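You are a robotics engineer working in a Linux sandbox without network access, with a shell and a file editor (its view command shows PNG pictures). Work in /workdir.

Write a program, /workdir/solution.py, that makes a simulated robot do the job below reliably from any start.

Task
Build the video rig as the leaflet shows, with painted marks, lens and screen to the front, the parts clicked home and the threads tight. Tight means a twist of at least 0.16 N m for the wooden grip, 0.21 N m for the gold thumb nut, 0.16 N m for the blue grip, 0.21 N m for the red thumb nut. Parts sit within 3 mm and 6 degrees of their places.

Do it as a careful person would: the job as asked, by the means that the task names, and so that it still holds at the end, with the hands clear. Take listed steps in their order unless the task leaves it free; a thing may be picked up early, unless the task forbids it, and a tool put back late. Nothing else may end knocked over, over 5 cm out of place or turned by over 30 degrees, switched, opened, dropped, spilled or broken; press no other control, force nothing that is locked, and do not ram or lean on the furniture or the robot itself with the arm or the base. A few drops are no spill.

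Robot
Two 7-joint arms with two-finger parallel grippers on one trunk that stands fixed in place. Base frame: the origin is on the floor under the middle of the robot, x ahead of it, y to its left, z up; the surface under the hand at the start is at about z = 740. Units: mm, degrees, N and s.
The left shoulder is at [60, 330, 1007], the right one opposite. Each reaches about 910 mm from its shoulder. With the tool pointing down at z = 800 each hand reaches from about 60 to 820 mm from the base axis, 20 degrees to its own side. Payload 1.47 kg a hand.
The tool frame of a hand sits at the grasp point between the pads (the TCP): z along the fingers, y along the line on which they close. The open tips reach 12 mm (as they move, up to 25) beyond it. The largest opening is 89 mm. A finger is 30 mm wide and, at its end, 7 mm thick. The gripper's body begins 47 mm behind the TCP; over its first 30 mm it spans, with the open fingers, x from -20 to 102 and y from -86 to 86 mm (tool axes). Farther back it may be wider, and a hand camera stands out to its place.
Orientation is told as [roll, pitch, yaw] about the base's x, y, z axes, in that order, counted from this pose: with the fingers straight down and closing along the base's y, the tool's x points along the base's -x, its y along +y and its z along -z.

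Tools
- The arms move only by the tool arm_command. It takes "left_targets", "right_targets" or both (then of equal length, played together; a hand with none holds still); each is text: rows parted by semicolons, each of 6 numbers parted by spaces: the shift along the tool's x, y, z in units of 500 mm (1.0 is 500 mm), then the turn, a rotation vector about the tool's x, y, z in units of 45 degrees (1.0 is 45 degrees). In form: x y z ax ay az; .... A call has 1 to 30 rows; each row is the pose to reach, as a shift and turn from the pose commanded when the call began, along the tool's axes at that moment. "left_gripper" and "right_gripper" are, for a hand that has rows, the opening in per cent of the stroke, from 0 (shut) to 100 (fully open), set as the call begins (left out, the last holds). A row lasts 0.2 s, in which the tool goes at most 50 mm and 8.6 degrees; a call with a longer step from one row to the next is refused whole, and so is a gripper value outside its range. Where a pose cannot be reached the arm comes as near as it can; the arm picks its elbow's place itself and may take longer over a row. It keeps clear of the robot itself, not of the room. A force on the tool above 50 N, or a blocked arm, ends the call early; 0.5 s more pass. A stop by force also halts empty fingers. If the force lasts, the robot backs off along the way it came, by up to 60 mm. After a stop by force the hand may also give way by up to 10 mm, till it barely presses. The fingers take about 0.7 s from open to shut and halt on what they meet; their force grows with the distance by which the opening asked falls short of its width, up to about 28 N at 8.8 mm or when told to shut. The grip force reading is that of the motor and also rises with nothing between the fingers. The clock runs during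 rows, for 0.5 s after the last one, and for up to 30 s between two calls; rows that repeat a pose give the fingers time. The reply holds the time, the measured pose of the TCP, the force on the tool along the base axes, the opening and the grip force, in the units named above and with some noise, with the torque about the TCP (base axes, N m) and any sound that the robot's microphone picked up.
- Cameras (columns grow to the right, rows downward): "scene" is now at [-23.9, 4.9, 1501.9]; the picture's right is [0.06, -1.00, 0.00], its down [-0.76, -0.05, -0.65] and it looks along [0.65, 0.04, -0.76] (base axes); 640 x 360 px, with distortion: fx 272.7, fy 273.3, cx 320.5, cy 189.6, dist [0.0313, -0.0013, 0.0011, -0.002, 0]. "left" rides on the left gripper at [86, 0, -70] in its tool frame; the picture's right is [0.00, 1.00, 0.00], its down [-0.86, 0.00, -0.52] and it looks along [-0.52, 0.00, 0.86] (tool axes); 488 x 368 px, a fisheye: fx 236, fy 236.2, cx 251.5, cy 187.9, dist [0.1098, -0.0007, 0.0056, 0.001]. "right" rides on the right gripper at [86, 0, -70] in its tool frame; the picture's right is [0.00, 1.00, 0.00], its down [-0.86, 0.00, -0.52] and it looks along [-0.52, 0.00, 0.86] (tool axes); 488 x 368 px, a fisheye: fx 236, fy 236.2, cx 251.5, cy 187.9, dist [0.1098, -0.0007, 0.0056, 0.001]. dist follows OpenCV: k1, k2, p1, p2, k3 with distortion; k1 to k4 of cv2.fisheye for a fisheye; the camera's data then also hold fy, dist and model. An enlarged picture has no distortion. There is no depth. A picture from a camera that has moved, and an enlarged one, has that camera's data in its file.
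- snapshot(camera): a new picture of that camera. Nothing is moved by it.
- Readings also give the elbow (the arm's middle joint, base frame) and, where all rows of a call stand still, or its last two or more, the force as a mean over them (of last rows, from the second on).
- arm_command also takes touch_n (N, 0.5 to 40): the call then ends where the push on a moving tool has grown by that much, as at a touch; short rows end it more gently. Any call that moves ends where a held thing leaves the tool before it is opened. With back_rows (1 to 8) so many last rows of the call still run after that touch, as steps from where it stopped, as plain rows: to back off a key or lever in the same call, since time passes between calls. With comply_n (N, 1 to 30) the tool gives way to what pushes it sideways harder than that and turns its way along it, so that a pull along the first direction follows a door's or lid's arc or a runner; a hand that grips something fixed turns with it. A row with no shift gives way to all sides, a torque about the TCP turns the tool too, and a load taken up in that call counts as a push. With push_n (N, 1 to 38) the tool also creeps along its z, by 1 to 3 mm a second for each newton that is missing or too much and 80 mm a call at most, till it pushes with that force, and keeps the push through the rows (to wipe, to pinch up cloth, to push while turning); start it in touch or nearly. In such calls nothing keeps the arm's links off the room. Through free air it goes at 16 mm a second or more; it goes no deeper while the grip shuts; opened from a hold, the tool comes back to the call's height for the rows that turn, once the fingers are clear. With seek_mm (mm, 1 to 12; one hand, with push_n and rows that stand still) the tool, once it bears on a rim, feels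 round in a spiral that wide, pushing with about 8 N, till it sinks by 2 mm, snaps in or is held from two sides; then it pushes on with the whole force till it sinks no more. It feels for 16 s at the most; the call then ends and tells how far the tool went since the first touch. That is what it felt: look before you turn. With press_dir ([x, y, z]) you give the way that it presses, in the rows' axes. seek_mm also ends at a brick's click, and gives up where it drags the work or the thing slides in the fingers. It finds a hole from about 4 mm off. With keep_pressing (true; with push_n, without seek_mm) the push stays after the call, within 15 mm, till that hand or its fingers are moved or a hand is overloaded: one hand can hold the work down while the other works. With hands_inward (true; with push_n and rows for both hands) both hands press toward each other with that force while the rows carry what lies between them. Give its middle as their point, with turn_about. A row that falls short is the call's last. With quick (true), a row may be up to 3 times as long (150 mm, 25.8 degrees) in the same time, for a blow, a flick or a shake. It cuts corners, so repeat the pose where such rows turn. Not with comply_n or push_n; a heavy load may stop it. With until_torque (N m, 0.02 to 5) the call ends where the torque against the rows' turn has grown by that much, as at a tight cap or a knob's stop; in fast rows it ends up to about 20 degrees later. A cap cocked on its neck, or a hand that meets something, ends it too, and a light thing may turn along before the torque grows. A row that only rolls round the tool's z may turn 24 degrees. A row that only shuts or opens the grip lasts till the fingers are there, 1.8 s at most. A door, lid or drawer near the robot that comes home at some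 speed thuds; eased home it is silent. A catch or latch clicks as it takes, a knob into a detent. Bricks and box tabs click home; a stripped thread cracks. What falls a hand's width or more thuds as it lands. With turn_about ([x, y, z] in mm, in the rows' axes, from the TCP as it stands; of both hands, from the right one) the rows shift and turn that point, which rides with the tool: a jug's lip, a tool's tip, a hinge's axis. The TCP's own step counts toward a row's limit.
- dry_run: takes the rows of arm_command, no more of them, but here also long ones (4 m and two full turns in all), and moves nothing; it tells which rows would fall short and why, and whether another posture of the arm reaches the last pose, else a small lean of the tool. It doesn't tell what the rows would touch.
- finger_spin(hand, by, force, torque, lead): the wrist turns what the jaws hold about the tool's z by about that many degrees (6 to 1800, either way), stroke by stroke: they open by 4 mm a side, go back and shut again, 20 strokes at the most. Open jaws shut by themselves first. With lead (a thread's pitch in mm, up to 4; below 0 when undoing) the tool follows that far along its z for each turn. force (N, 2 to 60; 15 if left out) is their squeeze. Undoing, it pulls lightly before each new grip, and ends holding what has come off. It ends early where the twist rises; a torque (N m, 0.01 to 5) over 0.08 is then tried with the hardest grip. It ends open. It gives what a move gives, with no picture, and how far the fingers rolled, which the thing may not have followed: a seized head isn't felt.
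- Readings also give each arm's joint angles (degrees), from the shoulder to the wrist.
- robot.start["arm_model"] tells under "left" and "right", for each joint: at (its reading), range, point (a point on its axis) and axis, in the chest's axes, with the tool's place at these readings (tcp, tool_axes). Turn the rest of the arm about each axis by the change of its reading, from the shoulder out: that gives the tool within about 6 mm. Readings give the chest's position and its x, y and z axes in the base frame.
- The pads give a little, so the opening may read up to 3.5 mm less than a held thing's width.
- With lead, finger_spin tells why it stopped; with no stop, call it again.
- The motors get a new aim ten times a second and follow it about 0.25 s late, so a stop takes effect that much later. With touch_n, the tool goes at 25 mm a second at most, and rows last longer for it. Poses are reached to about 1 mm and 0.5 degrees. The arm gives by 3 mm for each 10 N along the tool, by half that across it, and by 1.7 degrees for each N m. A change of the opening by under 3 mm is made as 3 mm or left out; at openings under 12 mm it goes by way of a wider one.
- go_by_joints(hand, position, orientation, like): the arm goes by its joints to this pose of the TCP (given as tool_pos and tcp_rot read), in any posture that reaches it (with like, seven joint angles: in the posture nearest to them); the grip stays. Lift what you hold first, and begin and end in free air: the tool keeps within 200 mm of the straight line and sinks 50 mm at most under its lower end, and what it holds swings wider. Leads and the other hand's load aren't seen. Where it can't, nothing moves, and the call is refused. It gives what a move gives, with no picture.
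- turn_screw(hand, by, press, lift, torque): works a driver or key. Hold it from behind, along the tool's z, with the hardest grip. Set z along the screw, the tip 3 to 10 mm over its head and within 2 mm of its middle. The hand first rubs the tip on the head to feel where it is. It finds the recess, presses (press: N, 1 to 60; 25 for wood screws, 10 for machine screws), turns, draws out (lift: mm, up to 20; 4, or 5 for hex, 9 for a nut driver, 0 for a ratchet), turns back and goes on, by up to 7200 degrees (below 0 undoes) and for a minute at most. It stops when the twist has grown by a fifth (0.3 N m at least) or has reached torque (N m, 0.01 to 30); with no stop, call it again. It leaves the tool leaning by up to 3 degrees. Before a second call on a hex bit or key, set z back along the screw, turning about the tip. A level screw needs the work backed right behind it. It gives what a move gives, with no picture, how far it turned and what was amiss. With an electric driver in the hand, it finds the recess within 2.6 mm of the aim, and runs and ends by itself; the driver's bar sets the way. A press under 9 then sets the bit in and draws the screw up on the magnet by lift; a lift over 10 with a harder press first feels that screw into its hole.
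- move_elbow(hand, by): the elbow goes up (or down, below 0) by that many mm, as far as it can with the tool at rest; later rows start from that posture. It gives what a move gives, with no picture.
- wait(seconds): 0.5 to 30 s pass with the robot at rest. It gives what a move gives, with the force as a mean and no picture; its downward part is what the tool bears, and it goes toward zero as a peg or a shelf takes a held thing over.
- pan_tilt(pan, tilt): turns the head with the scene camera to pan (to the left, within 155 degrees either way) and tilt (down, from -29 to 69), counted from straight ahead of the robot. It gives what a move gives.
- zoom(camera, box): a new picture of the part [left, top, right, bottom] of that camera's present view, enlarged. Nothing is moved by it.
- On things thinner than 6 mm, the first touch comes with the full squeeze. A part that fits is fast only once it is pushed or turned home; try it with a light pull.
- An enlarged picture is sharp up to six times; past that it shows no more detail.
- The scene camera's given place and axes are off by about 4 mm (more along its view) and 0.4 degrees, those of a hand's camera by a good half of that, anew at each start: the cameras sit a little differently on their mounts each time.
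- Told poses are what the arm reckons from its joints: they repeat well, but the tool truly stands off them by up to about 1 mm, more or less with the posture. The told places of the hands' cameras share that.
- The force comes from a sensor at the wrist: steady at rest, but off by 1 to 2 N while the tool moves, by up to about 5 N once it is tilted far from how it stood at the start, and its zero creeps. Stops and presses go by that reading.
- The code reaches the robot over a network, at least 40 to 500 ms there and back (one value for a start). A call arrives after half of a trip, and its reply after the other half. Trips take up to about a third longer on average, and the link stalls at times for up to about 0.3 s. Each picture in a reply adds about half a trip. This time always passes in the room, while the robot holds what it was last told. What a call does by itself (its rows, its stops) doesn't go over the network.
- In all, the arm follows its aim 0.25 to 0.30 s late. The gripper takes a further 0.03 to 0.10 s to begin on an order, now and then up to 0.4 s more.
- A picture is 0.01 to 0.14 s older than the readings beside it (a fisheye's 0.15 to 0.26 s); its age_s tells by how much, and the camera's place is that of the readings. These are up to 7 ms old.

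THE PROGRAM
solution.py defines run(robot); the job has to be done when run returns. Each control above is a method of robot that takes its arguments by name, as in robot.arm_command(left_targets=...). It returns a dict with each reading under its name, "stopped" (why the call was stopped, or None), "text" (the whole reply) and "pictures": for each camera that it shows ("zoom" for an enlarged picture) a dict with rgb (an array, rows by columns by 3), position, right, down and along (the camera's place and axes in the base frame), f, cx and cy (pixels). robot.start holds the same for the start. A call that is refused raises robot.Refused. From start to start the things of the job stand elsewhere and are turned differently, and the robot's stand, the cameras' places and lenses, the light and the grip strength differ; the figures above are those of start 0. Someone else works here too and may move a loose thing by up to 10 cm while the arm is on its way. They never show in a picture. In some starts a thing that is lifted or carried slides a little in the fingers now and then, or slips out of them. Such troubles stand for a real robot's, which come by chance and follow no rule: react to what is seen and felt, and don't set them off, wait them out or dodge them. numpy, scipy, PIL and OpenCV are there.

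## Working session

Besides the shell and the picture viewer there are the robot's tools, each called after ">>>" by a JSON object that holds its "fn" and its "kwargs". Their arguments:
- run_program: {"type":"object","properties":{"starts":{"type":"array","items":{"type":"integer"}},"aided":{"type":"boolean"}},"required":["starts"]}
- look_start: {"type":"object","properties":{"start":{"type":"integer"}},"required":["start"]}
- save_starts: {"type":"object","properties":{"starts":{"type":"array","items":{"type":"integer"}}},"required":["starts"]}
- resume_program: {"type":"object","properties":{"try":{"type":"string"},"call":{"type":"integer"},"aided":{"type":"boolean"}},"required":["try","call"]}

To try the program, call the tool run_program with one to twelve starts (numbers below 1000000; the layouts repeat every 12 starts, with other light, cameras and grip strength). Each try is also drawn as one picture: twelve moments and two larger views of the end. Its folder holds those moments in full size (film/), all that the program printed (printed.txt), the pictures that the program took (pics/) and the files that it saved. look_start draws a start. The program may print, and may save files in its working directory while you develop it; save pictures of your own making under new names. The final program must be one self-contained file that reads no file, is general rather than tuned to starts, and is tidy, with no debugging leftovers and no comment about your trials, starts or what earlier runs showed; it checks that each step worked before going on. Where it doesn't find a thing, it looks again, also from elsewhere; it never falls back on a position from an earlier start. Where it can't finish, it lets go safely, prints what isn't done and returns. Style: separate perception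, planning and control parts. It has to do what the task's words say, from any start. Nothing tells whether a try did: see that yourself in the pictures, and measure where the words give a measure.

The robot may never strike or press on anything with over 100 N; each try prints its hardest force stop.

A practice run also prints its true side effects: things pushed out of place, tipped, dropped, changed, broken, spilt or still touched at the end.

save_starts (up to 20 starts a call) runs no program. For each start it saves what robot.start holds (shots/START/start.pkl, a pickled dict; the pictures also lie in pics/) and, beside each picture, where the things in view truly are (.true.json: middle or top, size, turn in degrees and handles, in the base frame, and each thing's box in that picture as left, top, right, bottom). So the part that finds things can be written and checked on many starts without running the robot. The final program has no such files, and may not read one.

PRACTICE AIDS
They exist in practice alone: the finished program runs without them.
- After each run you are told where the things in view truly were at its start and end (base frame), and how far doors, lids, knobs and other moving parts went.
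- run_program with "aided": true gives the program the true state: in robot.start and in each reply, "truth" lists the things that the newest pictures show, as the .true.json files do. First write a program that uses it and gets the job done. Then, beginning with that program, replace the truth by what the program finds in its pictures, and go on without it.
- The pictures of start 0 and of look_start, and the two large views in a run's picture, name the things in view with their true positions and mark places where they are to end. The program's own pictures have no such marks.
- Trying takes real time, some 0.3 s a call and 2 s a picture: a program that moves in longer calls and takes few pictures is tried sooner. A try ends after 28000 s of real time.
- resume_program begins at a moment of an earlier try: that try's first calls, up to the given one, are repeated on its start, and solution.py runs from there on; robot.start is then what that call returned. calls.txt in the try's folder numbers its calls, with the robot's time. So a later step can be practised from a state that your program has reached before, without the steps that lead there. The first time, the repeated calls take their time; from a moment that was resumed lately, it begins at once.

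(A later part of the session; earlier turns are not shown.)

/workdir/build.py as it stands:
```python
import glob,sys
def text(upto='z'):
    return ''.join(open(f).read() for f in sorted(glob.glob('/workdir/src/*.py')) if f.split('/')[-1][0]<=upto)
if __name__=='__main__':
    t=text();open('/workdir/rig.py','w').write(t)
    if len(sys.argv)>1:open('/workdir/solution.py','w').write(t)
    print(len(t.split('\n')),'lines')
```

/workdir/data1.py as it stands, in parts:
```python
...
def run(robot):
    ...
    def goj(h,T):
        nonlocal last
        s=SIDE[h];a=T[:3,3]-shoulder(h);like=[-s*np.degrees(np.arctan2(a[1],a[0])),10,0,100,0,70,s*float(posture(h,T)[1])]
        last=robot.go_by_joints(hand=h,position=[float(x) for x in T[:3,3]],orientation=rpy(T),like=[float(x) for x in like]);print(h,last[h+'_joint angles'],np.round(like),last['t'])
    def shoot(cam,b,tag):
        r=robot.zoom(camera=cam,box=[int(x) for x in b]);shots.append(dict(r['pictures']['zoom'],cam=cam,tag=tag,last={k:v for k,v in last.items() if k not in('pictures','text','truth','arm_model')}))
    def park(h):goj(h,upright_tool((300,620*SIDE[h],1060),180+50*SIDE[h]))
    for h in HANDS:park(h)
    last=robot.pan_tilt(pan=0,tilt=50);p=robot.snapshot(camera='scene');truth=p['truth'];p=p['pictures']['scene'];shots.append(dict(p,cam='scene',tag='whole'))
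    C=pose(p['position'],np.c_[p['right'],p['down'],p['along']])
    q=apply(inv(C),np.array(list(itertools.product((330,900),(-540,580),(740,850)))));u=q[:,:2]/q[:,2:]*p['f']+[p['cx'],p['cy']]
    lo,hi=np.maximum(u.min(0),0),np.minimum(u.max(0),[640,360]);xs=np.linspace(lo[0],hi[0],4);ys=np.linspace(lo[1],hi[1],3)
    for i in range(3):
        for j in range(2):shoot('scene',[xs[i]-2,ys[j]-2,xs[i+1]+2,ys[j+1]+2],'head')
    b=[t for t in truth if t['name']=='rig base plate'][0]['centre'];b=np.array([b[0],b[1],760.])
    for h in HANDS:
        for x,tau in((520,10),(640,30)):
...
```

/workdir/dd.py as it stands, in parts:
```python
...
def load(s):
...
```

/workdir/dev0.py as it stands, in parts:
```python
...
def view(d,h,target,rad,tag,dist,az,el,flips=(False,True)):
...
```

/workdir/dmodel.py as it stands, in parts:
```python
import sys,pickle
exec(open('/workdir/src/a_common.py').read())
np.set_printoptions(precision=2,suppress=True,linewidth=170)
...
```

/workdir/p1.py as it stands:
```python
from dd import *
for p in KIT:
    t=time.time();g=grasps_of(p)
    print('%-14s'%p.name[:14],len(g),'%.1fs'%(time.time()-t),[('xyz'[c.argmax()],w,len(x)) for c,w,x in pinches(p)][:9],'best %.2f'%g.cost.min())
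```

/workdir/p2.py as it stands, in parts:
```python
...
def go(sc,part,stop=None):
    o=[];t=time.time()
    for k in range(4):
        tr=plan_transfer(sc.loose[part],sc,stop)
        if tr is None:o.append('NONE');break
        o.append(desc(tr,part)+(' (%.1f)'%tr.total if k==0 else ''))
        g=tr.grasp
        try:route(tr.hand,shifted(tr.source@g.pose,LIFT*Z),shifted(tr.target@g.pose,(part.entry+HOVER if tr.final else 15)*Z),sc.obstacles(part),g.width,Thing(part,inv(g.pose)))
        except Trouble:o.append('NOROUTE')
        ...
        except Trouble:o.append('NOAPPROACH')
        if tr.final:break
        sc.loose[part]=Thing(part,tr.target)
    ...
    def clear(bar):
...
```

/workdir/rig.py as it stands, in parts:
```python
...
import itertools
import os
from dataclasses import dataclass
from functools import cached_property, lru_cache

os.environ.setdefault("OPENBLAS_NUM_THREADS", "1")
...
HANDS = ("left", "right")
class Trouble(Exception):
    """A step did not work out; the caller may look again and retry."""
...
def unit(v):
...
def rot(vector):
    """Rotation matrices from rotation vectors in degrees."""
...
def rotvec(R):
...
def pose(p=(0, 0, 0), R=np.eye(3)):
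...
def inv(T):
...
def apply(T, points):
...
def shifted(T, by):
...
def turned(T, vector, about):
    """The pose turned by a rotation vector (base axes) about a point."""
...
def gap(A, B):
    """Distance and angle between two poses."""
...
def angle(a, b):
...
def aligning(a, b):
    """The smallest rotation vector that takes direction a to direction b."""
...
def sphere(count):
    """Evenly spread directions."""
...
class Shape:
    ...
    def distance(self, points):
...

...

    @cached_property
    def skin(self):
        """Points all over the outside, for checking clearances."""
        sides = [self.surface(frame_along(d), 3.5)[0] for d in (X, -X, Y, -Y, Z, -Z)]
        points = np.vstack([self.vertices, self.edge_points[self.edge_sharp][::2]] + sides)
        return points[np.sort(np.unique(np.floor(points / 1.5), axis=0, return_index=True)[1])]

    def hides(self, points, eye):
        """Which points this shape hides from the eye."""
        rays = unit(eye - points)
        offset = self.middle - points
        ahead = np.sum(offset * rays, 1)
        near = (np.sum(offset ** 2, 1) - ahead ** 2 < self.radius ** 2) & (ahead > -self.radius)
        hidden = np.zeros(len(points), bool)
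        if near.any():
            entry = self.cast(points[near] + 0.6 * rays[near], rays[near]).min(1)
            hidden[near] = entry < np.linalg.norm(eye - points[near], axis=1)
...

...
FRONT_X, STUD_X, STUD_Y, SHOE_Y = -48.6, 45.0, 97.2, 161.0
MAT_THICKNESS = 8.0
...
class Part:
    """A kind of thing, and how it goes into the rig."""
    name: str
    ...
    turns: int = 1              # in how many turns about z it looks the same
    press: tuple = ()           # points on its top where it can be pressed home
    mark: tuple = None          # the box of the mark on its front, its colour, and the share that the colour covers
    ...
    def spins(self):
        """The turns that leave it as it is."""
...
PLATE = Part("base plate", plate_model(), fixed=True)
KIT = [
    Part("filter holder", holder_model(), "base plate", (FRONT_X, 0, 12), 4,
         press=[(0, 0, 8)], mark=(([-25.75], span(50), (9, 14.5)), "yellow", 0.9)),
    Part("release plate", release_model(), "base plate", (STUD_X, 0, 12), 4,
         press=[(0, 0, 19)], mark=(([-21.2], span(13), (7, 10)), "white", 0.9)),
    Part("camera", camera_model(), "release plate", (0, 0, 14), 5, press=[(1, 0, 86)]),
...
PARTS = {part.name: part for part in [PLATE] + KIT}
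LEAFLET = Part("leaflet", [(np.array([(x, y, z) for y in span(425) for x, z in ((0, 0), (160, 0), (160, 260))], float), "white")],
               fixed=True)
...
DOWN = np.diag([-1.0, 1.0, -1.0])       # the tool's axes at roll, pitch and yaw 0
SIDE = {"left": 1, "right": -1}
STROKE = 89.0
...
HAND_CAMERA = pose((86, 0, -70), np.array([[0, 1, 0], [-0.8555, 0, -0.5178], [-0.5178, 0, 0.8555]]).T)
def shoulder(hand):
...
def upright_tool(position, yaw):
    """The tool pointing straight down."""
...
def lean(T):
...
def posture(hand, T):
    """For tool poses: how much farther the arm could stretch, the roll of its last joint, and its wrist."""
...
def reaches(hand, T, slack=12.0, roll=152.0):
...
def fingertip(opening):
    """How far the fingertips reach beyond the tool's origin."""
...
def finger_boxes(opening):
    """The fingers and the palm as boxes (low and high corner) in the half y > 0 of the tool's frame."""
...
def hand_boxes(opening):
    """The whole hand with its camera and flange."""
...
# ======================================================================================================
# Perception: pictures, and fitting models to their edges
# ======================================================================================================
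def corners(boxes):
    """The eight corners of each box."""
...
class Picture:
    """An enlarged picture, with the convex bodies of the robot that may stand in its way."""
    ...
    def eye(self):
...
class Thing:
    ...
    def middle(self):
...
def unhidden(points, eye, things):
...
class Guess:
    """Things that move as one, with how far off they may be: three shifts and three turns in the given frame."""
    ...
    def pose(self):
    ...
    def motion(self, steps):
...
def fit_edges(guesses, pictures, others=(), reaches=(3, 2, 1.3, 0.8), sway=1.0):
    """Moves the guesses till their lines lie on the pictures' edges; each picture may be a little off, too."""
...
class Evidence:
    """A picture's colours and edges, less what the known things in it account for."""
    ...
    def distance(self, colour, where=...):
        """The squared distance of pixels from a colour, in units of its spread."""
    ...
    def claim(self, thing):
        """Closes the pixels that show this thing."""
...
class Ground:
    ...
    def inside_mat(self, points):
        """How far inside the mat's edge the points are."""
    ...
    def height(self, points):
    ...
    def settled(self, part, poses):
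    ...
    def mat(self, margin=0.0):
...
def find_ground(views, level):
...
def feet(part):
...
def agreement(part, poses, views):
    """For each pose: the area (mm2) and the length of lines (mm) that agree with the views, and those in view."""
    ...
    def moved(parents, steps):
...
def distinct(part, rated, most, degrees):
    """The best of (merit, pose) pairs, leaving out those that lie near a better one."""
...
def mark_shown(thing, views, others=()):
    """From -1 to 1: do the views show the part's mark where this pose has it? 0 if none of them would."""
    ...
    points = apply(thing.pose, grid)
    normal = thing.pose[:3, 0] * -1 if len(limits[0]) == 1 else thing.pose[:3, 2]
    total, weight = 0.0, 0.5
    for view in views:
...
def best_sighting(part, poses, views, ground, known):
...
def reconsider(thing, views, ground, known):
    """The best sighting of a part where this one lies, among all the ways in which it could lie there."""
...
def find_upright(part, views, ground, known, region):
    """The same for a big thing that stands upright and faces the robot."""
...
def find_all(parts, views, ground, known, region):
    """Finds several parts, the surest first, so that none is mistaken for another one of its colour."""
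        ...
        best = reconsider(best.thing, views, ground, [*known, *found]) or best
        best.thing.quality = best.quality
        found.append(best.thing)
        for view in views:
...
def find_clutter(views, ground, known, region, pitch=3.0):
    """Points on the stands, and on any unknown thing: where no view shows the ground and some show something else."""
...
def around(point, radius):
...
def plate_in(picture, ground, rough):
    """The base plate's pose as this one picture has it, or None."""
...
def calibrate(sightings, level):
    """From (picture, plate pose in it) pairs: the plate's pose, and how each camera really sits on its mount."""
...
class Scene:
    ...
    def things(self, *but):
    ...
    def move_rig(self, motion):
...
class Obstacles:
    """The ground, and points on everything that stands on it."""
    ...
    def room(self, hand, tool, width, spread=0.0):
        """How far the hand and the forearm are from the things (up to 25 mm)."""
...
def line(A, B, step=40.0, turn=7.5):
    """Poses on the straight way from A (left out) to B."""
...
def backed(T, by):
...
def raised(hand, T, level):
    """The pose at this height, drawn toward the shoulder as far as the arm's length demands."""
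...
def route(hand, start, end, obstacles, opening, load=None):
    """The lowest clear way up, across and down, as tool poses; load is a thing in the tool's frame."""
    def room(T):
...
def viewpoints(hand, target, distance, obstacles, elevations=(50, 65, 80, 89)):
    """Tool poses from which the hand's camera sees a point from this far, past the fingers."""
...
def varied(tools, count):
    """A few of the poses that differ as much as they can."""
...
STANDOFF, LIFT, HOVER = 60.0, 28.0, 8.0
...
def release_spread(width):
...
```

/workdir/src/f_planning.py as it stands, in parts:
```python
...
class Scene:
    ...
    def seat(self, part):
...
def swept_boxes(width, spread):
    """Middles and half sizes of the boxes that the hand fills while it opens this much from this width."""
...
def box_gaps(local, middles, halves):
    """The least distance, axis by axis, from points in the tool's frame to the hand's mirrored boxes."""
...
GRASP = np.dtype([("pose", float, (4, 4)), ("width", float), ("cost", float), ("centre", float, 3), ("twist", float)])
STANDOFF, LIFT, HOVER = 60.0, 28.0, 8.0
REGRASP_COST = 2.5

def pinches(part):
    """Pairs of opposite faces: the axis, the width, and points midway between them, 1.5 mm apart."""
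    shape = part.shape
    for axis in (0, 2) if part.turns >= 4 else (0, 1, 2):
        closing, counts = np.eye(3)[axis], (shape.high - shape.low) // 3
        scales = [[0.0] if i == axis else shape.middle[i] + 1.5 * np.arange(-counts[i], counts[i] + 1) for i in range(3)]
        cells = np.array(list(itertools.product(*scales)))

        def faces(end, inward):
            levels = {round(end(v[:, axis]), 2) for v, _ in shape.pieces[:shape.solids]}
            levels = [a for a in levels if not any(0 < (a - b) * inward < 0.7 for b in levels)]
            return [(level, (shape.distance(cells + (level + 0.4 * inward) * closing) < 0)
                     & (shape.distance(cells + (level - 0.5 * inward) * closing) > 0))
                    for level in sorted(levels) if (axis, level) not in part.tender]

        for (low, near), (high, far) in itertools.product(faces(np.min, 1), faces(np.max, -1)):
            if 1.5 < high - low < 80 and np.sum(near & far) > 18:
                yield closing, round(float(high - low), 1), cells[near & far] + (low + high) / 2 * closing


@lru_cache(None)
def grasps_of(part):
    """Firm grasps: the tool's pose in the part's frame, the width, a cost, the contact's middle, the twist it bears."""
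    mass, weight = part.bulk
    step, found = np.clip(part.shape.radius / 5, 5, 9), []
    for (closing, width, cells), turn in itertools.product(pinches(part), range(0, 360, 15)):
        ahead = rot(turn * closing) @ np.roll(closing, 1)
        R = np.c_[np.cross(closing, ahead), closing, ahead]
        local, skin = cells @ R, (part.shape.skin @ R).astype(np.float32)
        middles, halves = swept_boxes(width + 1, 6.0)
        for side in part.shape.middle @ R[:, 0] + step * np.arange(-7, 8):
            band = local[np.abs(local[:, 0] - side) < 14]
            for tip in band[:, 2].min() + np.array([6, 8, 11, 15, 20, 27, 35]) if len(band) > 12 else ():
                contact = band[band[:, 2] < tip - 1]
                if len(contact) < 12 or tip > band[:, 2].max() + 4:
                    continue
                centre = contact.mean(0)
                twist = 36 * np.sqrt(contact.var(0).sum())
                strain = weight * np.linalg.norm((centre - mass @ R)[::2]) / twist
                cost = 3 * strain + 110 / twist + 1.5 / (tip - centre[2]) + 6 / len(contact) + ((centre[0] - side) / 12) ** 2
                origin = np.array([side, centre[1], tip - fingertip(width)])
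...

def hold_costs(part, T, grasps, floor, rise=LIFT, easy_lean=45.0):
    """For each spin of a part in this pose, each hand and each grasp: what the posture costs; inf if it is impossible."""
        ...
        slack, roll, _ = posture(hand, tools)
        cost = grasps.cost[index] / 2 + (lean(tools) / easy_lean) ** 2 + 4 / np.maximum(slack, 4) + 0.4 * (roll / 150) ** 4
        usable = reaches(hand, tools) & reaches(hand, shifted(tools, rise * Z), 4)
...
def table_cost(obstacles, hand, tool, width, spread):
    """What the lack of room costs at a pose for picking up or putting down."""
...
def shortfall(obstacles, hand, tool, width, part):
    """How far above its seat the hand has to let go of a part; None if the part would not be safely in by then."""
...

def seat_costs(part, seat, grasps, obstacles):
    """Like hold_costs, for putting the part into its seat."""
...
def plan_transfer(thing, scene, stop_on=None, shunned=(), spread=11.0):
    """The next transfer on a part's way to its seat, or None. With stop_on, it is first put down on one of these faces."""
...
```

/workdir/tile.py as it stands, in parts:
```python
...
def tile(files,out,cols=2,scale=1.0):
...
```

```bash
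cd /workdir; python3 - <<'E'
s=open('/workdir/src/f_planning.py').read()
a=s.index("def pinches(part):");b=s.index("def hold_costs")
s=s[:a]+'''def pinches(part):
    """Pairs of opposite faces with room for a finger on each: the axis, the width, and points midway between them."""
    shape = part.shape
    for axis in (0, 2) if part.turns >= 4 else (0, 1, 2):
        closing, counts = np.eye(3)[axis], (shape.high - shape.low) // 3
        scales = [[0.0] if i == axis else shape.middle[i] + 1.5 * np.arange(-counts[i], counts[i] + 1) for i in range(3)]
        cells = np.array(list(itertools.product(*scales)))
        faces = {1: [], -1: []}
        for outward, found in faces.items():
            levels = {round((outward * v[:, axis]).max(), 2) for v, _ in shape.pieces[:shape.solids]}
            for level in sorted(a * outward for a in levels if not any(0 < b - a < 0.7 for b in levels)):
                filled = [shape.distance(cells + (level + step * outward) * closing) < 0 for step in (-0.4, 0.5, 4, 8, 12)]
                if (axis, level) not in part.tender:
                    found.append((level, filled[0] & ~np.any(filled[1:], 0)))
        for (low, near), (high, far) in itertools.product(faces[-1], faces[1]):
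            if 1.5 < high - low < 80 and np.sum(near & far) > 24:
                yield closing, round(float(high - low), 1), cells[near & far] + (low + high) / 2 * closing


def grasps_from(part, R, width, cells):
    """Firm grasps on a pair of faces with the tool turned so: for each depth the best and the outermost ones."""
    mass, weight = part.bulk
    local, skin = cells @ R, (part.shape.skin @ R).astype(np.float32)
    middles, halves = swept_boxes(width + 1, 6.0)
    sides = part.shape.middle @ R[:, 0] + np.clip(part.shape.radius / 7, 4, 7) * np.arange(-9, 10)
    for depth in (6, 9, 13, 19, 28):
        found = []
        for side in sides:
            band = local[np.abs(local[:, 0] - side) < 14]
            tip = band[:, 2].min(initial=np.inf) + depth
            contact = band[band[:, 2] < tip - 1]
            if len(contact) < 12 or tip > band[:, 2].max() + 4:
                continue
            centre, twist = contact.mean(0), 36 * np.sqrt(contact.var(0).sum())
            strain = weight * np.linalg.norm((centre - mass @ R)[::2]) / twist
            cost = 3 * strain + 110 / twist + 1.5 / (tip - centre[2]) + 6 / len(contact) + ((centre[0] - side) / 12) ** 2
            origin = np.float32([side, centre[1], tip - fingertip(width)])
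            if strain < 0.5 and cost < 2.6 and box_gaps(skin - origin, middles, halves + np.float32([2, 0, 2])) > 0:
                found.append((pose(R @ origin, R), width, cost, R @ centre, twist))
        if found:
            costs = np.array([grasp[2] for grasp in found])
            good = np.nonzero(costs < costs.min() + 0.6)[0]
            yield from (found[i] for i in sorted({good[0], costs.argmin(), good[-1]}))


@lru_cache(None)
def grasps_of(part):
    """Records of: the tool's pose in the part's frame, the width, a cost, the contact's middle, the twist that it bears."""
    found = []
    for (closing, width, cells), turn in itertools.product(pinches(part), range(0, 360, 15)):
        ahead = rot(turn * closing) @ np.roll(closing, 1)
        found += grasps_from(part, np.c_[np.cross(closing, ahead), closing, ahead], width, cells)
    found += [(T @ pose(R=rot(180 * Z)), *rest) for T, *rest in found]
    return np.array(found, GRASP).view(np.recarray)


'''+s[b:]
a=s.index("def seat_costs")
s=s[:a]+'''def seat_cost(obstacles, hand, tool, grasp, part):
    rise = shortfall(obstacles, hand, tool, grasp.width, part)
    return np.inf if rise is None else rise / 25 + np.linalg.norm(grasp.centre[:2]) / 60


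def seat_costs(part, seat, grasps):
    """Like hold_costs, for putting the part into its seat; a thread needs the tool on its axis, with room to turn."""
    costs = hold_costs(part, seat, grasps, 0.0, part.entry + HOVER + 12, 28.0)
    if part.joint == "thread":
        along_axis = (lean(grasps.pose) < 1) & (np.linalg.norm(grasps.pose[:, :2, 3], axis=1) < 1) & (grasps.width > 26)
        for h, hand in enumerate(HANDS):
            roll = posture(hand, (seat @ part.spins)[:, None] @ grasps.pose)[1]
            costs[:, h][~along_axis | (np.abs(roll - 105) > 20)] = np.inf
    return costs


def in_the_way(points, scene, bar_too, margin=0.0):
    """Which points lie where the base plate slides or the hands work round the rig."""
    x, y, _ = np.moveaxis(apply(inv(scene.site), points), -1, 0)
    y = np.abs(y) - margin
    return (x > -140 - margin) & (y < 128) | bar_too & (np.abs(x - STUD_X) < 62 + margin) & (y < 215)


def rests(part, scene, faces, wanted):
    """Poses in which a part could be put down on free, even ground, clear of the rig, near the wanted places."""
    ground, shape = scene.ground, part.shape
    taken = cKDTree(scene.obstacles(part).points[::3, :2])
    grid = np.array(list(itertools.product(range(320, 740, 15), range(-540, 600, 15), [0.0])))
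    half = min(np.sort(shape.high - shape.low)[1] / 2 + 6, 45)
    free = taken.query(grid[:, :2], distance_upper_bound=120)[0].clip(0, 120)
    usable = (free > half + 16) & (np.abs(ground.inside_mat(grid)) > half) & ~in_the_way(grid, scene, True, half)
    yaws = [np.arange(0, 360 / part.turns if abs(down[2]) > 0.99 else 360, 30) for down in faces]
    R = np.vstack([rot(np.outer(yaw, Z)) @ rot(aligning(down, -Z)) for yaw, down in zip(yaws, faces)])
    found = {}
    for place in wanted:
        remoteness = np.linalg.norm(grid[:, :2] - place[:2], axis=1) - 3 * free
        for spot in np.nonzero(usable)[0][np.argsort(remoteness[usable])][:400:3]:
            poses = ground.settled(part, pose(grid[spot] - R @ shape.middle, R))
            points = apply(poses, feet(part))
            inside = ground.inside_mat(points)
            good = ((inside.min(1) > 4) | (inside.max(1) < -4)) & (points[..., 0].min(1) > 285)
            good &= ~in_the_way(points, scene, True).any(1)
            good[good] = np.isinf(taken.query(points[good][..., :2], distance_upper_bound=20)[0]).all(1)
            if good.any():
                found[spot] = poses[good]
                break
    return [T for poses in found.values() for T in poses]


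@dataclass
class Transfer:
    """One grasp, and the poses of the part from which and to which it leads."""
    hand: str
    grasp: np.record
    spread: float
    source: np.ndarray
    target: np.ndarray
    final: bool
    cost: float


def cheapest_chain(costs, least_stops):
    """From costs by site, hand and grasp (site 0 is the start, 1 the seat, the others are stops on the table):
    the site, hand and grasp at each picking up and putting down, and the sum."""
    onward, values = [costs[1]], []
    for _ in range(3 if len(costs) > 2 else 0):
        values.append((costs[2:] + onward[-1]).min((1, 2)))
        onward.append((costs[2:] + values[-1][:, None, None]).min(0) + REGRASP_COST)
    totals = [(costs[0] + cost).min() if stops >= least_stops else np.inf for stops, cost in enumerate(onward)]
    chain, site = [], 0
    for stops in range(np.argmin(totals), -1, -1) if np.isfinite(min(totals)) else ():
        hold = np.unravel_index(np.argmin(costs[site] + onward[stops]), costs[1].shape)
        chain.append((site, *hold))
        site = 2 + np.argmin(costs[(slice(2, None), *hold)] + values[stops - 1]) if stops else 1
        chain.append((site, *hold))
    return chain, min(totals)


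class Regrasps:
    """Plans a part's way to its seat, with stops on the table if need be; room is checked only where it matters."""

    def __init__(self, thing, scene, shunned=(), spread=11.0):
        self.part, self.scene, self.shunned, self.spread = thing.part, scene, shunned, spread
        self.grasps, later = grasps_of(self.part), scene.ahead(self.part)
        self.sites = [thing.pose, later.seat(self.part)]
        self.costs = [hold_costs(self.part, thing.pose, self.grasps, scene.ground.level),
                      seat_costs(self.part, self.sites[1], self.grasps)]
        self.obstacles, self.at_seat = scene.obstacles(self.part), later.obstacles(self.part)
        self.checked = set()

    def check(self, site, spin, h, index):
        """Adds the cost of the room there, for this grasp and for those that differ from it only by a shift."""
        part, grasps, hand = self.part, self.grasps, HANDS[h]
        obstacles = (self.at_seat if site == 1 else self.obstacles).near(self.sites[site][:3, 3], 330)
        alike = (grasps.width == grasps.width[index]) & (gap(grasps.pose, grasps.pose[index])[1] < 1)
        for i in np.nonzero(alike & np.isfinite(self.costs[site][spin, h]))[0]:
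            tool = self.sites[site] @ part.spins[spin] @ grasps.pose[i]
            cost = (seat_cost(obstacles, hand, tool, grasps[i], part) if site == 1
                    else table_cost(obstacles, hand, tool, grasps.width[i], self.spread))
            failures = sum(other == hand and np.less(gap(tool, T), (10, 20)).all() for other, T in self.shunned)
            self.costs[site][spin, h, i] += cost + 2 * failures
            self.checked.add((site, spin, h, i))

    def search(self, least_stops):
        least = np.array([cost.min(0) for cost in self.costs])
        for _ in range(300):
            chain, total = cheapest_chain(least, least_stops)
            holds = [(site, self.costs[site][:, h, index].argmin(), h, index) for site, h, index in chain]
            if self.checked.issuperset(holds):
                break
            for hold in holds:
                if hold not in self.checked:
                    self.check(*hold)
                    least[hold[0]] = self.costs[hold[0]].min(0)
        if not holds or not self.checked.issuperset(holds[:2]):
            return None
        source, target = (self.sites[site] @ self.part.spins[spin] for site, spin, _, _ in holds[:2])
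        return Transfer(HANDS[holds[0][2]], self.grasps[holds[0][3]], self.spread, source, target, len(holds) == 2, total)

    def first_transfer(self, stop_on=None):
        """The next transfer, or None. With stop_on, the part is first put down on one of these faces."""
        direct = None if stop_on else self.search(0)
        if direct and direct.cost < REGRASP_COST + 2 + self.costs[1].min():
            return direct
        part, ground, here = self.part, self.scene.ground, self.sites[0][:3, 3]
        faces = stop_on or [down for down, topple in part.faces if topple > 10]
        for T in rests(part, self.scene, faces, (here, 410 * X, 470 * X + np.sign(here[1]) * 280 * Y)):
            self.sites.append(T)
            self.costs.append(hold_costs(part, T, self.grasps, ground.height(T[:3, 3])))
        return self.search(1 if stop_on else 0) or direct
'''
s=s.replace("(lean(tools) / easy_lean) ** 2 +","(lean(tools) / easy_lean) ** 2.5 +")
open('/workdir/src/f_planning.py','w').write(s)
s=open('/workdir/p2.py').read()
s=s.replace("plan_transfer(sc.loose[part],sc,stop)","Regrasps(sc.loose[part],sc).first_transfer(stop)").replace("tr.total","tr.cost")
open('/workdir/p2.py','w').write(s)
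E
python3 build.py; python3 p1.py | cut -c1-170 & python3 -m cProfile -s tottime p2.py 12 | head -24 | cut -c1-900; wait
```

```text
1645 lines
filter holder  2948 3.0s [('x', 3.2, 185), ('x', 51.5, 899), ('y', 5.4, 598), ('y', 10.0, 1002), ('y', 75.8, 1785), ('y', 10.0, 1002), ('y', 5.4, 598), ('z', 8.0, 1299), 
release plate  2572 0.7s [('x', 41.6, 333), ('x', 13.8, 52), ('y', 55.6, 243), ('y', 19.6, 36), ('z', 13.7, 882), ('z', 18.6, 117)] best 0.45
camera         232 2.6s [('x', 30.0, 51), ('x', 53.9, 102), ('x', 43.6, 25), ('x', 15.9, 164), ('x', 39.8, 1738), ('x', 40.7, 42), ('x', 2.2, 44), ('x', 19.5, 52), ('x', 
orange battery 2040 0.5s [('x', 14.6, 551), ('y', 29.7, 261), ('z', 43.7, 171)] best 0.39
bubble level   1080 0.3s [('x', 20.6, 143), ('x', 13.6, 36), ('z', 21.7, 81), ('z', 15.7, 88)] best 0.59
memory card    708 0.1s [('x', 2.1, 315)] best 0.42
purple filter  1480 0.6s [('x', 4.8, 2311), ('y', 63.6, 147), ('y', 25.5, 36), ('z', 73.4, 78)] best 0.42
yellow filter  1480 0.5s [('x', 4.8, 2311), ('y', 63.6, 147), ('y', 25.5, 36), ('z', 73.4, 78)] best 0.42
lens hood      956 0.9s [('x', 4.8, 1230), ('y', 63.6, 193), ('y', 51.4, 62), ('y', 25.5, 37), ('z', 73.5, 78), ('z', 51.4, 69)] best 0.68
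wooden grip    466 0.4s [('x', 29.8, 274), ('x', 25.0, 206)] best 0.52
blue grip      466 0.3s [('x', 29.8, 274), ('x', 25.0, 206)] best 0.52
top bar        1150 2.8s [('x', 28.0, 1434), ('x', 3.5, 279), ('x', 22.0, 387), ('x', 3.5, 279), ('y', 3.5, 99), ('y', 22.0, 135), ('y', 3.5, 99), ('y', 3.5, 99), ('y', 2
gold thumb nut 972 0.3s [('x', 29.4, 35), ('z', 14.7, 137), ('z', 10.7, 156)] best 0.63
red thumb nut  972 0.3s [('x', 29.4, 35), ('z', 14.7, 137), ('z', 10.7, 156)] best 0.63
mic mount      2318 1.2s [('x', 3.5, 60), ('x', 58.0, 147), ('x', 13.6, 108), ('x', 3.5, 60), ('y', 3.8, 140), ('y', 30.5, 273), ('y', 13.6, 108), ('y', 3.8, 140), ('z', 
LED light      2218 2.9s [('x', 42.0, 412), ('x', 12.9, 675), ('x', 33.5, 1271), ('x', 13.6, 108), ('x', 4.9, 675), ('y', 4.1, 93), ('y', 7.7, 93), ('y', 17.2, 250), ('y'
monitor        1884 0.8s [('x', 15.8, 2109), ('x', 13.6, 108), ('y', 13.6, 108), ('z', 74.8, 81), ('z', 56.2, 546)] best 0.46
diffuser       1974 0.5s [('x', 3.9, 1455), ('y', 65.4, 90), ('y', 23.5, 33), ('z', 45.0, 84), ('z', 61.5, 45)] best 0.40
teal battery   2064 0.5s [('x', 14.4, 837), ('y', 39.5, 279), ('z', 47.5, 243)] best 0.40
microphone     918 0.6s [('x', 49.0, 34), ('y', 20.8, 637), ('y', 14.0, 36), ('z', 25.4, 429), ('z', 20.8, 85), ('z', 14.0, 58)] best 0.41
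12 57s *topbar:ly22 0/0 (4.7) 4s | filter:ly10 45/45 (6.6)>ry76 0/0 5s | releas:lx42 0/0 (1.2) | camera:lx40 0/0 (2.6) | orange:ly30 0/0 (11.8)>ly30 30/60>lx15 0/0 10s | bubble:lx21 0/0 (0.9) | memory:lx2 0/0 (1.3) | purple:ly26 15/15 (1.9) | yellow:ly26 15/15 (1.9) | lensho:lx5 12/0 (1.8) | wooden:rx30 15/15 (6.7)>lx30 0/0 | bluegr:rx30 0/0 (2.1) | *microp:ry21 2/0 (4.3) | topbar:lx28 0/0 (1.0) | goldth:rx29 3/0 (6.4)>lx29 0/0 | redthu:rx29 0/0 (1.6) | micmou:rx58 26/30 (2.5) | LEDlig:ry75 15/15 (11.4)>ry75 45/53>rx34 16/15 9s | monito:rx16 1/0 (0.7) | diffus:ry24 15/15 (1.8) | tealba:rz48 1/0 (10.2)>ry40 60/30 | microp:ly21 0/0 (1.0)
         12875095 function calls (12653566 primitive calls) in 57.283 seconds

   Ordered by: internal time

   ncalls  tottime  percall  cumtime  percall filename:lineno(function)
   107576   13.551    0.000   14.000    0.000 rig.py:1288(box_gaps)
    27350   11.517    0.000   17.368    0.001 rig.py:1315(room)
  1256570    7.043    0.000    7.043    0.000 {method 'reduce' of 'numpy.ufunc' objects}
    17689    5.143    0.000   20.288    0.001 rig.py:1442(grasps_from)
     3237    3.031    0.001    7.320    0.002 rig.py:1303(near)
   264185    1.503    0.000    6.000    0.000 _linalg.py:2623(norm)
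    48183    1.090    0.000    2.284    0.000 rig.py:526(posture)
   109906    0.883    0.000    1.553    0.000 _methods.py:150(_var)
      725    0.804    0.001    1.161    0.002 rig.py:1576(cheapest_chain)
     2213    0.757    0.000    0.757    0.000 {method 'reduceat' of 'numpy.ufunc' objects}
    21195    0.510    0.000    0.573    0.000 rig.py:61(apply)
    98478    0.447    0.000    0.447    0.000 {built-in method numpy._core._multiarray_umath.c_einsum}
   119222    0.432    0.000    1.358    0.000 rig.py:35(unit)
     1917    0.359    0.000    1.101    0.001 rig.py:204(depths)
   110236    0.351    0.000    0.848    0.000 _methods.py:117(_mean)
      131    0.325    0.002    0.661    0.005 rig.py:1298(__init__)
    89157    0.317    0.000    0.787    0.000 rig.py:49(pose)
   220142    0.293    0.000    0.371    0.000 _methods.py:75(_count_reduce_items)
```

```bash
cd /workdir; python3 - <<'E'
import pickle,numpy as np
d=pickle.load(open('runs/012_start12/data.pkl','rb'))
for x in d['shots'][:2]+d['shots'][7:8]+d['shots'][11:12]:print(x['tag'],x['rgb'].shape,{k:(np.round(v,1) if not isinstance(v,str) else v) for k,v in x.items() if k in('f','cx','cy','fy','dist','model','age_s')})
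S=pickle.load(open('s5.pkl','rb'))
print({(p['rgb'].shape,round(p['f'])) for p in S[:12]})
print(d['shots'][1]['last'].keys())
E
tail -n 25 runs/011_start0/printed.txt | cut -c1-260; tail -n 5 runs/011_start0/calls.txt | cut -c1-250
```

```text
whole (360, 640, 3) {'f': np.float64(230.1), 'cx': np.float64(320.5), 'cy': np.float64(189.6), 'fy': np.float64(230.6), 'dist': array([ 0., -0.,  0., -0.,  0.]), 'model': 'radial', 'age_s': np.float64(0.1)}
head (358, 640, 3) {'f': np.float64(1247.6), 'cx': np.float64(987.5), 'cy': np.float64(341.3), 'age_s': np.float64(0.1)}
top (488, 488, 3) {'f': np.float64(474.4), 'cx': np.float64(477.8), 'cy': np.float64(418.9), 'age_s': np.float64(0.2)}
plate (488, 488, 3) {'f': np.float64(442.9), 'cx': np.float64(245.0), 'cy': np.float64(360.8), 'age_s': np.float64(0.2)}
{((488, 488, 3), 552), ((488, 488, 3), 493), ((488, 488, 3), 412), ((488, 488, 3), 885), ((488, 488, 3), 1370), ((488, 488, 3), 370), ((488, 488, 3), 328), ((488, 488, 3), 1385), ((488, 488, 3), 411)}
dict_keys(['stopped', 't', 'left_tool_pos', 'left_tcp_rot', 'left_contact_force', 'left_ft_torque', 'left_gripper_width', 'left_grasp_force', 'left_joint angles', 'left_elbow', 'right_tool_pos', 'right_tcp_rot', 'right_contact_force', 'right_ft_torque', 'right_gripper_width', 'right_grasp_force', 'right_joint angles', 'right_elbow', 'chest position', 'chest axes', 'head pan, tilt'])
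   +1 [681.9, 32.9, 790.8] [0.1, -0.1, 180.0] [0.28, -1.69, 0.22] [-0.05, 0.03, -0.03] []
off 0 -1.2 [682.2, 31.2, 792.3] [0.0, -0.1, -180.0] [0.32, 0.24, 0.24] [0.01, 0.04, 0.01] []
   +1 [682.3, 31.5, 792.0] [0.0, -0.1, -180.0] [0.03, 0.91, 1.74] [-0.04, 0.07, -0.01] []
comply [682.3, 32.5, 789.7] [0.0, 0.0, -180.0] [-1.07, 0.52, 3.04] [0.02, 0.13, -0.03] []
down 788.9 [682.2, 32.7, 789.6] [0.0, 0.1, -180.0] [0.57, -0.57, 5.03] [0.01, 0.12, -0.01] []
down 788.1 [682.2, 32.6, 789.6] [0.0, 0.1, -180.0] [-1.02, 0.93, 6.72] [0.04, 0.16, -0.03] []
down 787.3 [682.2, 32.5, 789.6] [0.0, 0.1, -180.0] [-0.94, 0.89, 6.74] [0.04, 0.15, -0.04] []
down 786.5 [682.3, 32.5, 789.6] [0.0, 0.1, 180.0] [-0.98, 0.11, 7.76] [0.04, 0.15, -0.04] []
down 785.7 [682.3, 32.5, 789.6] [0.1, 0.1, 180.0] [-1.9, 0.56, 9.2] [0.05, 0.16, -0.03] []
down 784.9 [682.3, 32.5, 789.6] [0.1, 0.1, 180.0] [-2.78, 1.04, 10.62] [0.02, 0.22, -0.04] []
down 784.1 [682.3, 32.5, 789.5] [0.1, 0.1, 180.0] [-3.38, 1.32, 11.57] [0.07, 0.2, -0.04] []
down 783.3 [682.3, 32.4, 789.5] [0.1, 0.1, 180.0] [-3.54, 1.38, 11.97] [0.07, 0.23, -0.04] []
down 782.5 [682.3, 32.4, 789.5] [0.1, 0.1, 180.0] [-4.52, 1.81, 13.41] [0.08, 0.24, -0.05] []
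down 781.7 [682.4, 32.3, 789.5] [0.1, 0.1, 180.0] [-5.49, 2.24, 14.78] [0.1, 0.25, -0.05] []
down 780.9 [682.4, 32.3, 789.5] [0.1, 0.2, 180.0] [-6.37, 2.72, 16.09] [0.09, 0.25, -0.05] []
down 780.1 [682.4, 32.2, 789.5] [0.1, 0.2, 180.0] [-6.2, 2.62, 16.05] [0.1, 0.27, -0.04] []
   TRUE release plate [([683.0, 32.0, 772.0], -90.0, 0, {})]
   TRUE rig base plate [([637.0, 32.0, 760.0], -90.0, 0, {})]
up 781.6 [682.5, 32.1, 789.5] [0.1, 0.1, 180.0] [-5.44, 2.29, 14.69] [0.1, 0.27, -0.04] []
up 783.1 [682.5, 32.1, 789.5] [0.0, 0.1, 180.0] [-4.69, 1.87, 13.29] [0.09, 0.24, -0.04] []
up 784.6 [682.5, 32.1, 789.5] [0.0, 0.1, 180.0] [-3.01, 1.03, 10.54] [0.07, 0.2, -0.04] []
up 786.1 [682.6, 32.1, 789.5] [0.0, 0.1, 180.0] [-2.2, 0.67, 9.07] [0.05, 0.14, -0.05] []
up 787.6 [682.5, 32.1, 789.6] [0.1, 0.1, -180.0] [-0.61, -0.09, 6.35] [0.0, 0.12, -0.02] []
up 789.1 [682.5, 32.2, 789.6] [0.1, 0.1, -180.0] [0.29, -0.5, 4.9] [0.01, 0.1, -0.01] []
up 790.6 [682.1, 32.7, 789.6] [0.0, 0.0, -180.0] [0.9, -0.61, 2.85] [-0.01, 0.07, -0.01] []
56 93.5 s arm_command
57 95.2 s arm_command
58 96.8 s arm_command
59 98.5 s arm_command
60 100.1 s arm_command
```

```bash
cd /workdir; cat >> src/f_planning.py <<'E'


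def plan_press(thing, obstacles, hands):
    """The hand and the tool's pose in which shut fingertips touch a part's top where it is pressed home."""
    point, own, options = apply(thing.pose, thing.part.press), Obstacles(obstacles.ground, [thing.skin]), []
    for hand, yaw, tilt, aside in itertools.product(hands, range(0, 360, 15), (0, 10, -10, 20, -20), (0, 5, -5, 10, -10)):
        R = thing.pose[:3, :3] @ rot(yaw * Z) @ DOWN @ rot(tilt * X)
        tool = pose(point - R @ [aside, 6.5 * np.sign(-R[2, 1]) * bool(tilt), fingertip(0)], R)
        slack, roll, _ = posture(hand, shifted(tool, 12 * Z))
        if reaches(hand, shifted(tool, 12 * Z), 8):
            cost = (2 * np.sin(np.radians(yaw)) ** 2 + (tilt / 15) ** 2 + (aside / 8) ** 2 + 6 / slack + 0.4 * (roll / 150) ** 4
                    + 0.8 * hands.index(hand))
            options.append((cost, hand, tool))
    obstacles = obstacles.near(point, 300)
    for _, hand, tool in sorted(options, key=lambda option: option[0]):
        if obstacles.room(hand, tool, 0.0) > 1.5 and own.room(hand, shifted(tool, 3 * Z), 0.0) > 1.5:
            return hand, tool
    raise Trouble("there is no room to press it home")
E
cat > src/e_tracking.py <<'E'


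# ======================================================================================================
# Perception: keeping track of things
# ======================================================================================================

def recheck(thing, views, ground, others):
    """A loose thing as fresh views show it at about the same place, or None if it is not there."""
    kept = best_sighting(thing.part, [thing.pose], views, ground, others)
    fresh = reconsider(thing, views, ground, others)
    best = kept if kept and (fresh is None or kept.merit > 0.88 * fresh.merit) else fresh
    return best.thing if best and best.quality > 0.5 else None


def facing(thing, views, others):
    """Of the poses that differ only by the place of its mark, the one that the views bear out; and if they are sure."""
    twins = [Thing(thing.part, thing.pose @ T) for T in thing.part.twins]
    shown = np.array([mark_shown(twin, views, others) for twin in twins])
    best = shown.argmax() if shown.max() > shown[0] + 0.2 else 0
    return twins[best], shown[best] - np.delete(shown, best).max(initial=-1) > 0.45


def fit_in_hand(thing, tool, views, others):
    """A guess of a held thing, fitted to the views; it may have slid or swung between the pads."""
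    part, frame, spread = thing.part, tool @ pose(12 * Z), np.array([4, 0.4, 4, 0.8, 6, 0.8])

    def merit(poses):
        area, length, _, lines = agreement(part, poses, views)
        return area / (0.2 * part.shape.radius + 2) + length - 0.1 * lines

    steps = np.random.default_rng(0).normal(0, 1, (1500, 6)) * [5, 0, 5, 0, 11, 0]
    poses = Guess([thing], spread, frame).motion(steps) @ thing.pose
    rated = []
    for bonus, T in [(1.1, thing.pose)] + [(1.0, T) for _, T in distinct(part, zip(merit(poses), poses), 3, 6)]:
        guess = Guess([Thing(part, T)], spread, frame)
        fit_edges([guess], [view.picture for view in views], others, (4, 3, 2, 1.3, 0.8))
        rated.append((bonus * (merit(guess.pose[None])[0] + guess.seen * (guess.support - 0.4)), guess))
    return max(rated, key=lambda pair: pair[0])[1]


def fit_rig(scene, pictures, others):
    """Fits the rig as one body, if it is about where it was; returns whether it is."""
    plate = scene.rig[PLATE].pose
    guess = Guess(list(scene.rig.values()), [4, 4, 1, 0.1, 0.1, 1.5], plate)
    fit_edges([guess], pictures, others, (5, 4, 3, 2, 1.3, 0.8))
    if guess.support > 0.45:
        scene.move_rig(levelled(guess.pose) @ inv(plate))
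    return guess.support > 0.45


def levelled(T):
    return pose(T[:3, 3], rot(aligning(T[:3, 2], Z)) @ T[:3, :3])


def fit_pair(held, parent, pictures, others):
    """Fits a guess of a part together with the thing that takes it, so that their relation is exact; returns its seat."""
    seat = parent.pose @ pose(held.things[0].part.seat)
    holder = Guess([parent], [0.8, 0.8, 0.5, 0.3, 0.3, 0.7], seat)
    fit_edges([held, holder], pictures, others, (1.6, 1.2, 0.8, 0.8))
    return holder.pose @ pose(held.things[0].part.seat)


def whole_rig(scene):
    """What has been built so far as one part, in the base plate's frame."""
    back = inv(scene.rig[PLATE].pose)
    return Part("rig", [(apply(back @ thing.pose, points), colour)
                        for thing in scene.rig.values() for points, colour in thing.part.model], fixed=True)
E
cat > src/g_control.py <<'E'


# ======================================================================================================
# Control
# ======================================================================================================

class Slipped(Trouble):
    """The hand has lost what it held."""


class Arms:
    """The robot's readings and its moves."""

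    def __init__(self, robot):
        self.robot, self.readings = robot, robot.start
        self.clicks = 0

    def call(self, name, **arguments):
        """Runs a control of the robot, and returns why it stopped early, if it did."""
        try:
            reply = getattr(self.robot, name)(**arguments)
        except self.robot.Refused as refusal:
            raise Trouble(str(refusal)) from refusal
        self.readings = {**self.readings, **reply}
        self.clicks += bool(re.search(r"heard:.*(snap|click)", reply["text"]))
        return reply["stopped"]

    def tool(self, hand):
        turn = Rotation.from_euler("xyz", self.readings[f"{hand}_tcp_rot"], degrees=True).as_matrix()
        return pose(self.readings[f"{hand}_tool_pos"], turn @ DOWN)

    def opening(self, hand):
        return float(np.clip(self.readings[f"{hand}_gripper_width"], 0, STROKE))

    def bodies(self, camera):
        """The convex bodies of the robot that may stand in this camera's way."""
        found, cube = [], corners(np.array([[(-55.0,) * 3, (55.0,) * 3]]))[0]
        for hand in HANDS:
            tool, boxes = self.tool(hand), hand_boxes(self.opening(hand))
            if hand == camera:
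                boxes = finger_boxes(self.opening(hand))
                boxes[:, 0, 2] = np.maximum(boxes[:, 0, 2], -85)
            elif camera == "scene":
                joints = [shoulder(hand), self.readings[f"{hand}_elbow"], posture(hand, tool)[2], apply(tool, -250 * Z)]
                found += [np.vstack([a + cube, b + cube]) for a, b in zip(joints, joints[1:])]
            else:
                continue
            found += list(apply(tool, np.vstack([corners(boxes), corners(boxes) * [1, -1, 1]])))
        return found

    def command(self, steps, opening=None, **options):
        """One call; steps holds, by hand, the poses to pass in the frame of the tool as it stands."""
        for hand, poses in steps.items():
            rows = np.c_[poses[:, :3, 3] / 500, rotvec(poses[:, :3, :3]) / 45]
            options[f"{hand}_targets"] = ";".join(" ".join(f"{value:.6f}" for value in row) for row in rows)
            if opening is not None:
                options[f"{hand}_gripper"] = float(np.clip(100 * opening / STROKE, 0, 100))
        return self.call("arm_command", **options)

    def follow(self, hand, poses, opening=None, **options):
        """Passes through the poses; returns why it stopped early, if it did."""
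        start = self.tool(hand)
        while len(poses):
            steps = inv(start) @ poses[:30]
            steps = steps[np.maximum.accumulate(gap(steps, np.eye(4))[1]) < 168]
            stopped = self.command({hand: steps}, opening, **options)
            if stopped:
                return stopped
            start, poses, opening = poses[len(steps) - 1], poses[len(steps):], None
        return None

    def move(self, hand, T, step=30.0, **options):
        return self.follow(hand, line(self.tool(hand), T, step), **options)

    def settle(self, hand, T, within=0.35):
        """Corrects what is left of the way to a pose in free air."""
        for _ in range(3):
            if np.less(gap(self.tool(hand), T), (within, 0.6 * within)).all() or self.move(hand, T):
                break

    def stay(self, hand, rows=2, opening=None, **options):
        return self.command({hand: np.tile(np.eye(4), (rows, 1, 1))}, opening, **options)

    def push(self, hand, force, **options):
        """Presses straight down with this force, giving way to the sides."""
        return self.stay(hand, push_n=force, comply_n=1, press_dir=(-self.tool(hand)[2, :3]).tolist(), **options)

    def go_by_joints(self, hand, T):
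        """Takes up a pose in free air with the elbow up and the wrist unwound."""
        away = T[:3, 3] - shoulder(hand)
        like = [-SIDE[hand] * np.degrees(np.arctan2(away[1], away[0])), 10, 0, 100, 0, 70, SIDE[hand] * posture(hand, T)[1]]
        turn = Rotation.from_matrix(T[:3, :3] @ DOWN).as_euler("xyz", degrees=True)
        self.call("go_by_joints", hand=hand, position=T[:3, 3].tolist(), orientation=turn.tolist(), like=np.array(like).tolist())


class Eyes:
    """Takes enlarged pictures of places in the room."""

    def __init__(self, arms):
        self.arms = arms
        self.lenses = dict(arms.robot.start["pictures"])
        self.mounts = {camera: np.eye(4) for camera in ("scene",) + HANDS}

    def face_table(self):
        self.arms.call("pan_tilt", pan=0, tilt=50)
        self.lenses["scene"] = self.arms.robot.snapshot(camera="scene")["pictures"]["scene"]

    def bounds(self, camera, points):
        """The corners of the box that points take up in a camera's plain picture."""
        lens = self.lenses[camera]
        if camera == "scene":
            local = (points - lens["position"]) @ np.c_[lens["right"], lens["down"], lens["along"]]
            flat = local[:, :2] / local[:, 2:]
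        else:
            local = apply(inv(self.arms.tool(camera) @ HAND_CAMERA), points)
            flat = unit(local[:, :2]) * np.radians(np.minimum(angle(local, Z), 42))[:, None]
        pixels = flat * (1 + lens["dist"][0] * np.sum(flat ** 2, 1, keepdims=True)) * lens["f"] + [lens["cx"], lens["cy"]]
        return pixels.min(0), pixels.max(0)

    def picture(self, camera, low, high):
        size = np.array(self.lenses[camera]["rgb"].shape[1::-1])
        half = np.clip((high - low) / 2, size / 12 if camera == "scene" else 50, size / 2)
        middle = np.clip((low + high) / 2, half, size - half)
        shot = self.arms.robot.zoom(camera=camera, box=np.r_[middle - half, middle + half].round().astype(int).tolist())
        return Picture(shot["pictures"]["zoom"], camera, self.mounts[camera], self.arms.bodies(camera))

    def close_up(self, camera, place, radius):
        return self.picture(camera, *self.bounds(camera, place + radius * sphere(40)))

    def tiles(self, camera, region, levels, columns, rows):
        """Pictures that together cover a region of the table."""
        low, high = self.bounds(camera, np.array(list(itertools.product(*region, levels)), float))
        low, high = np.maximum(low, 0), np.minimum(high, self.lenses[camera]["rgb"].shape[1::-1])
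        size = (high - low) / [columns, rows]
        return [self.picture(camera, low + size * cell - 2, low + size * cell + size + 2)
                for cell in itertools.product(range(columns), range(rows))]


def parked(hand):
    return upright_tool((300, 620 * SIDE[hand], 1060), 180 + 50 * SIDE[hand])


@dataclass
class Grip:
    """A part in a hand; its pose is in the tool's frame."""
    hand: str
    load: Thing
    grasp: np.record


class Hands:
    """Moves the hands about the scene, one at a time, and takes and leaves things."""

    def __init__(self, arms, scene):
        self.arms, self.scene = arms, scene
        self.grip = None

    def held(self):
        return Thing(self.grip.load.part, self.arms.tool(self.grip.hand) @ self.grip.load.pose)

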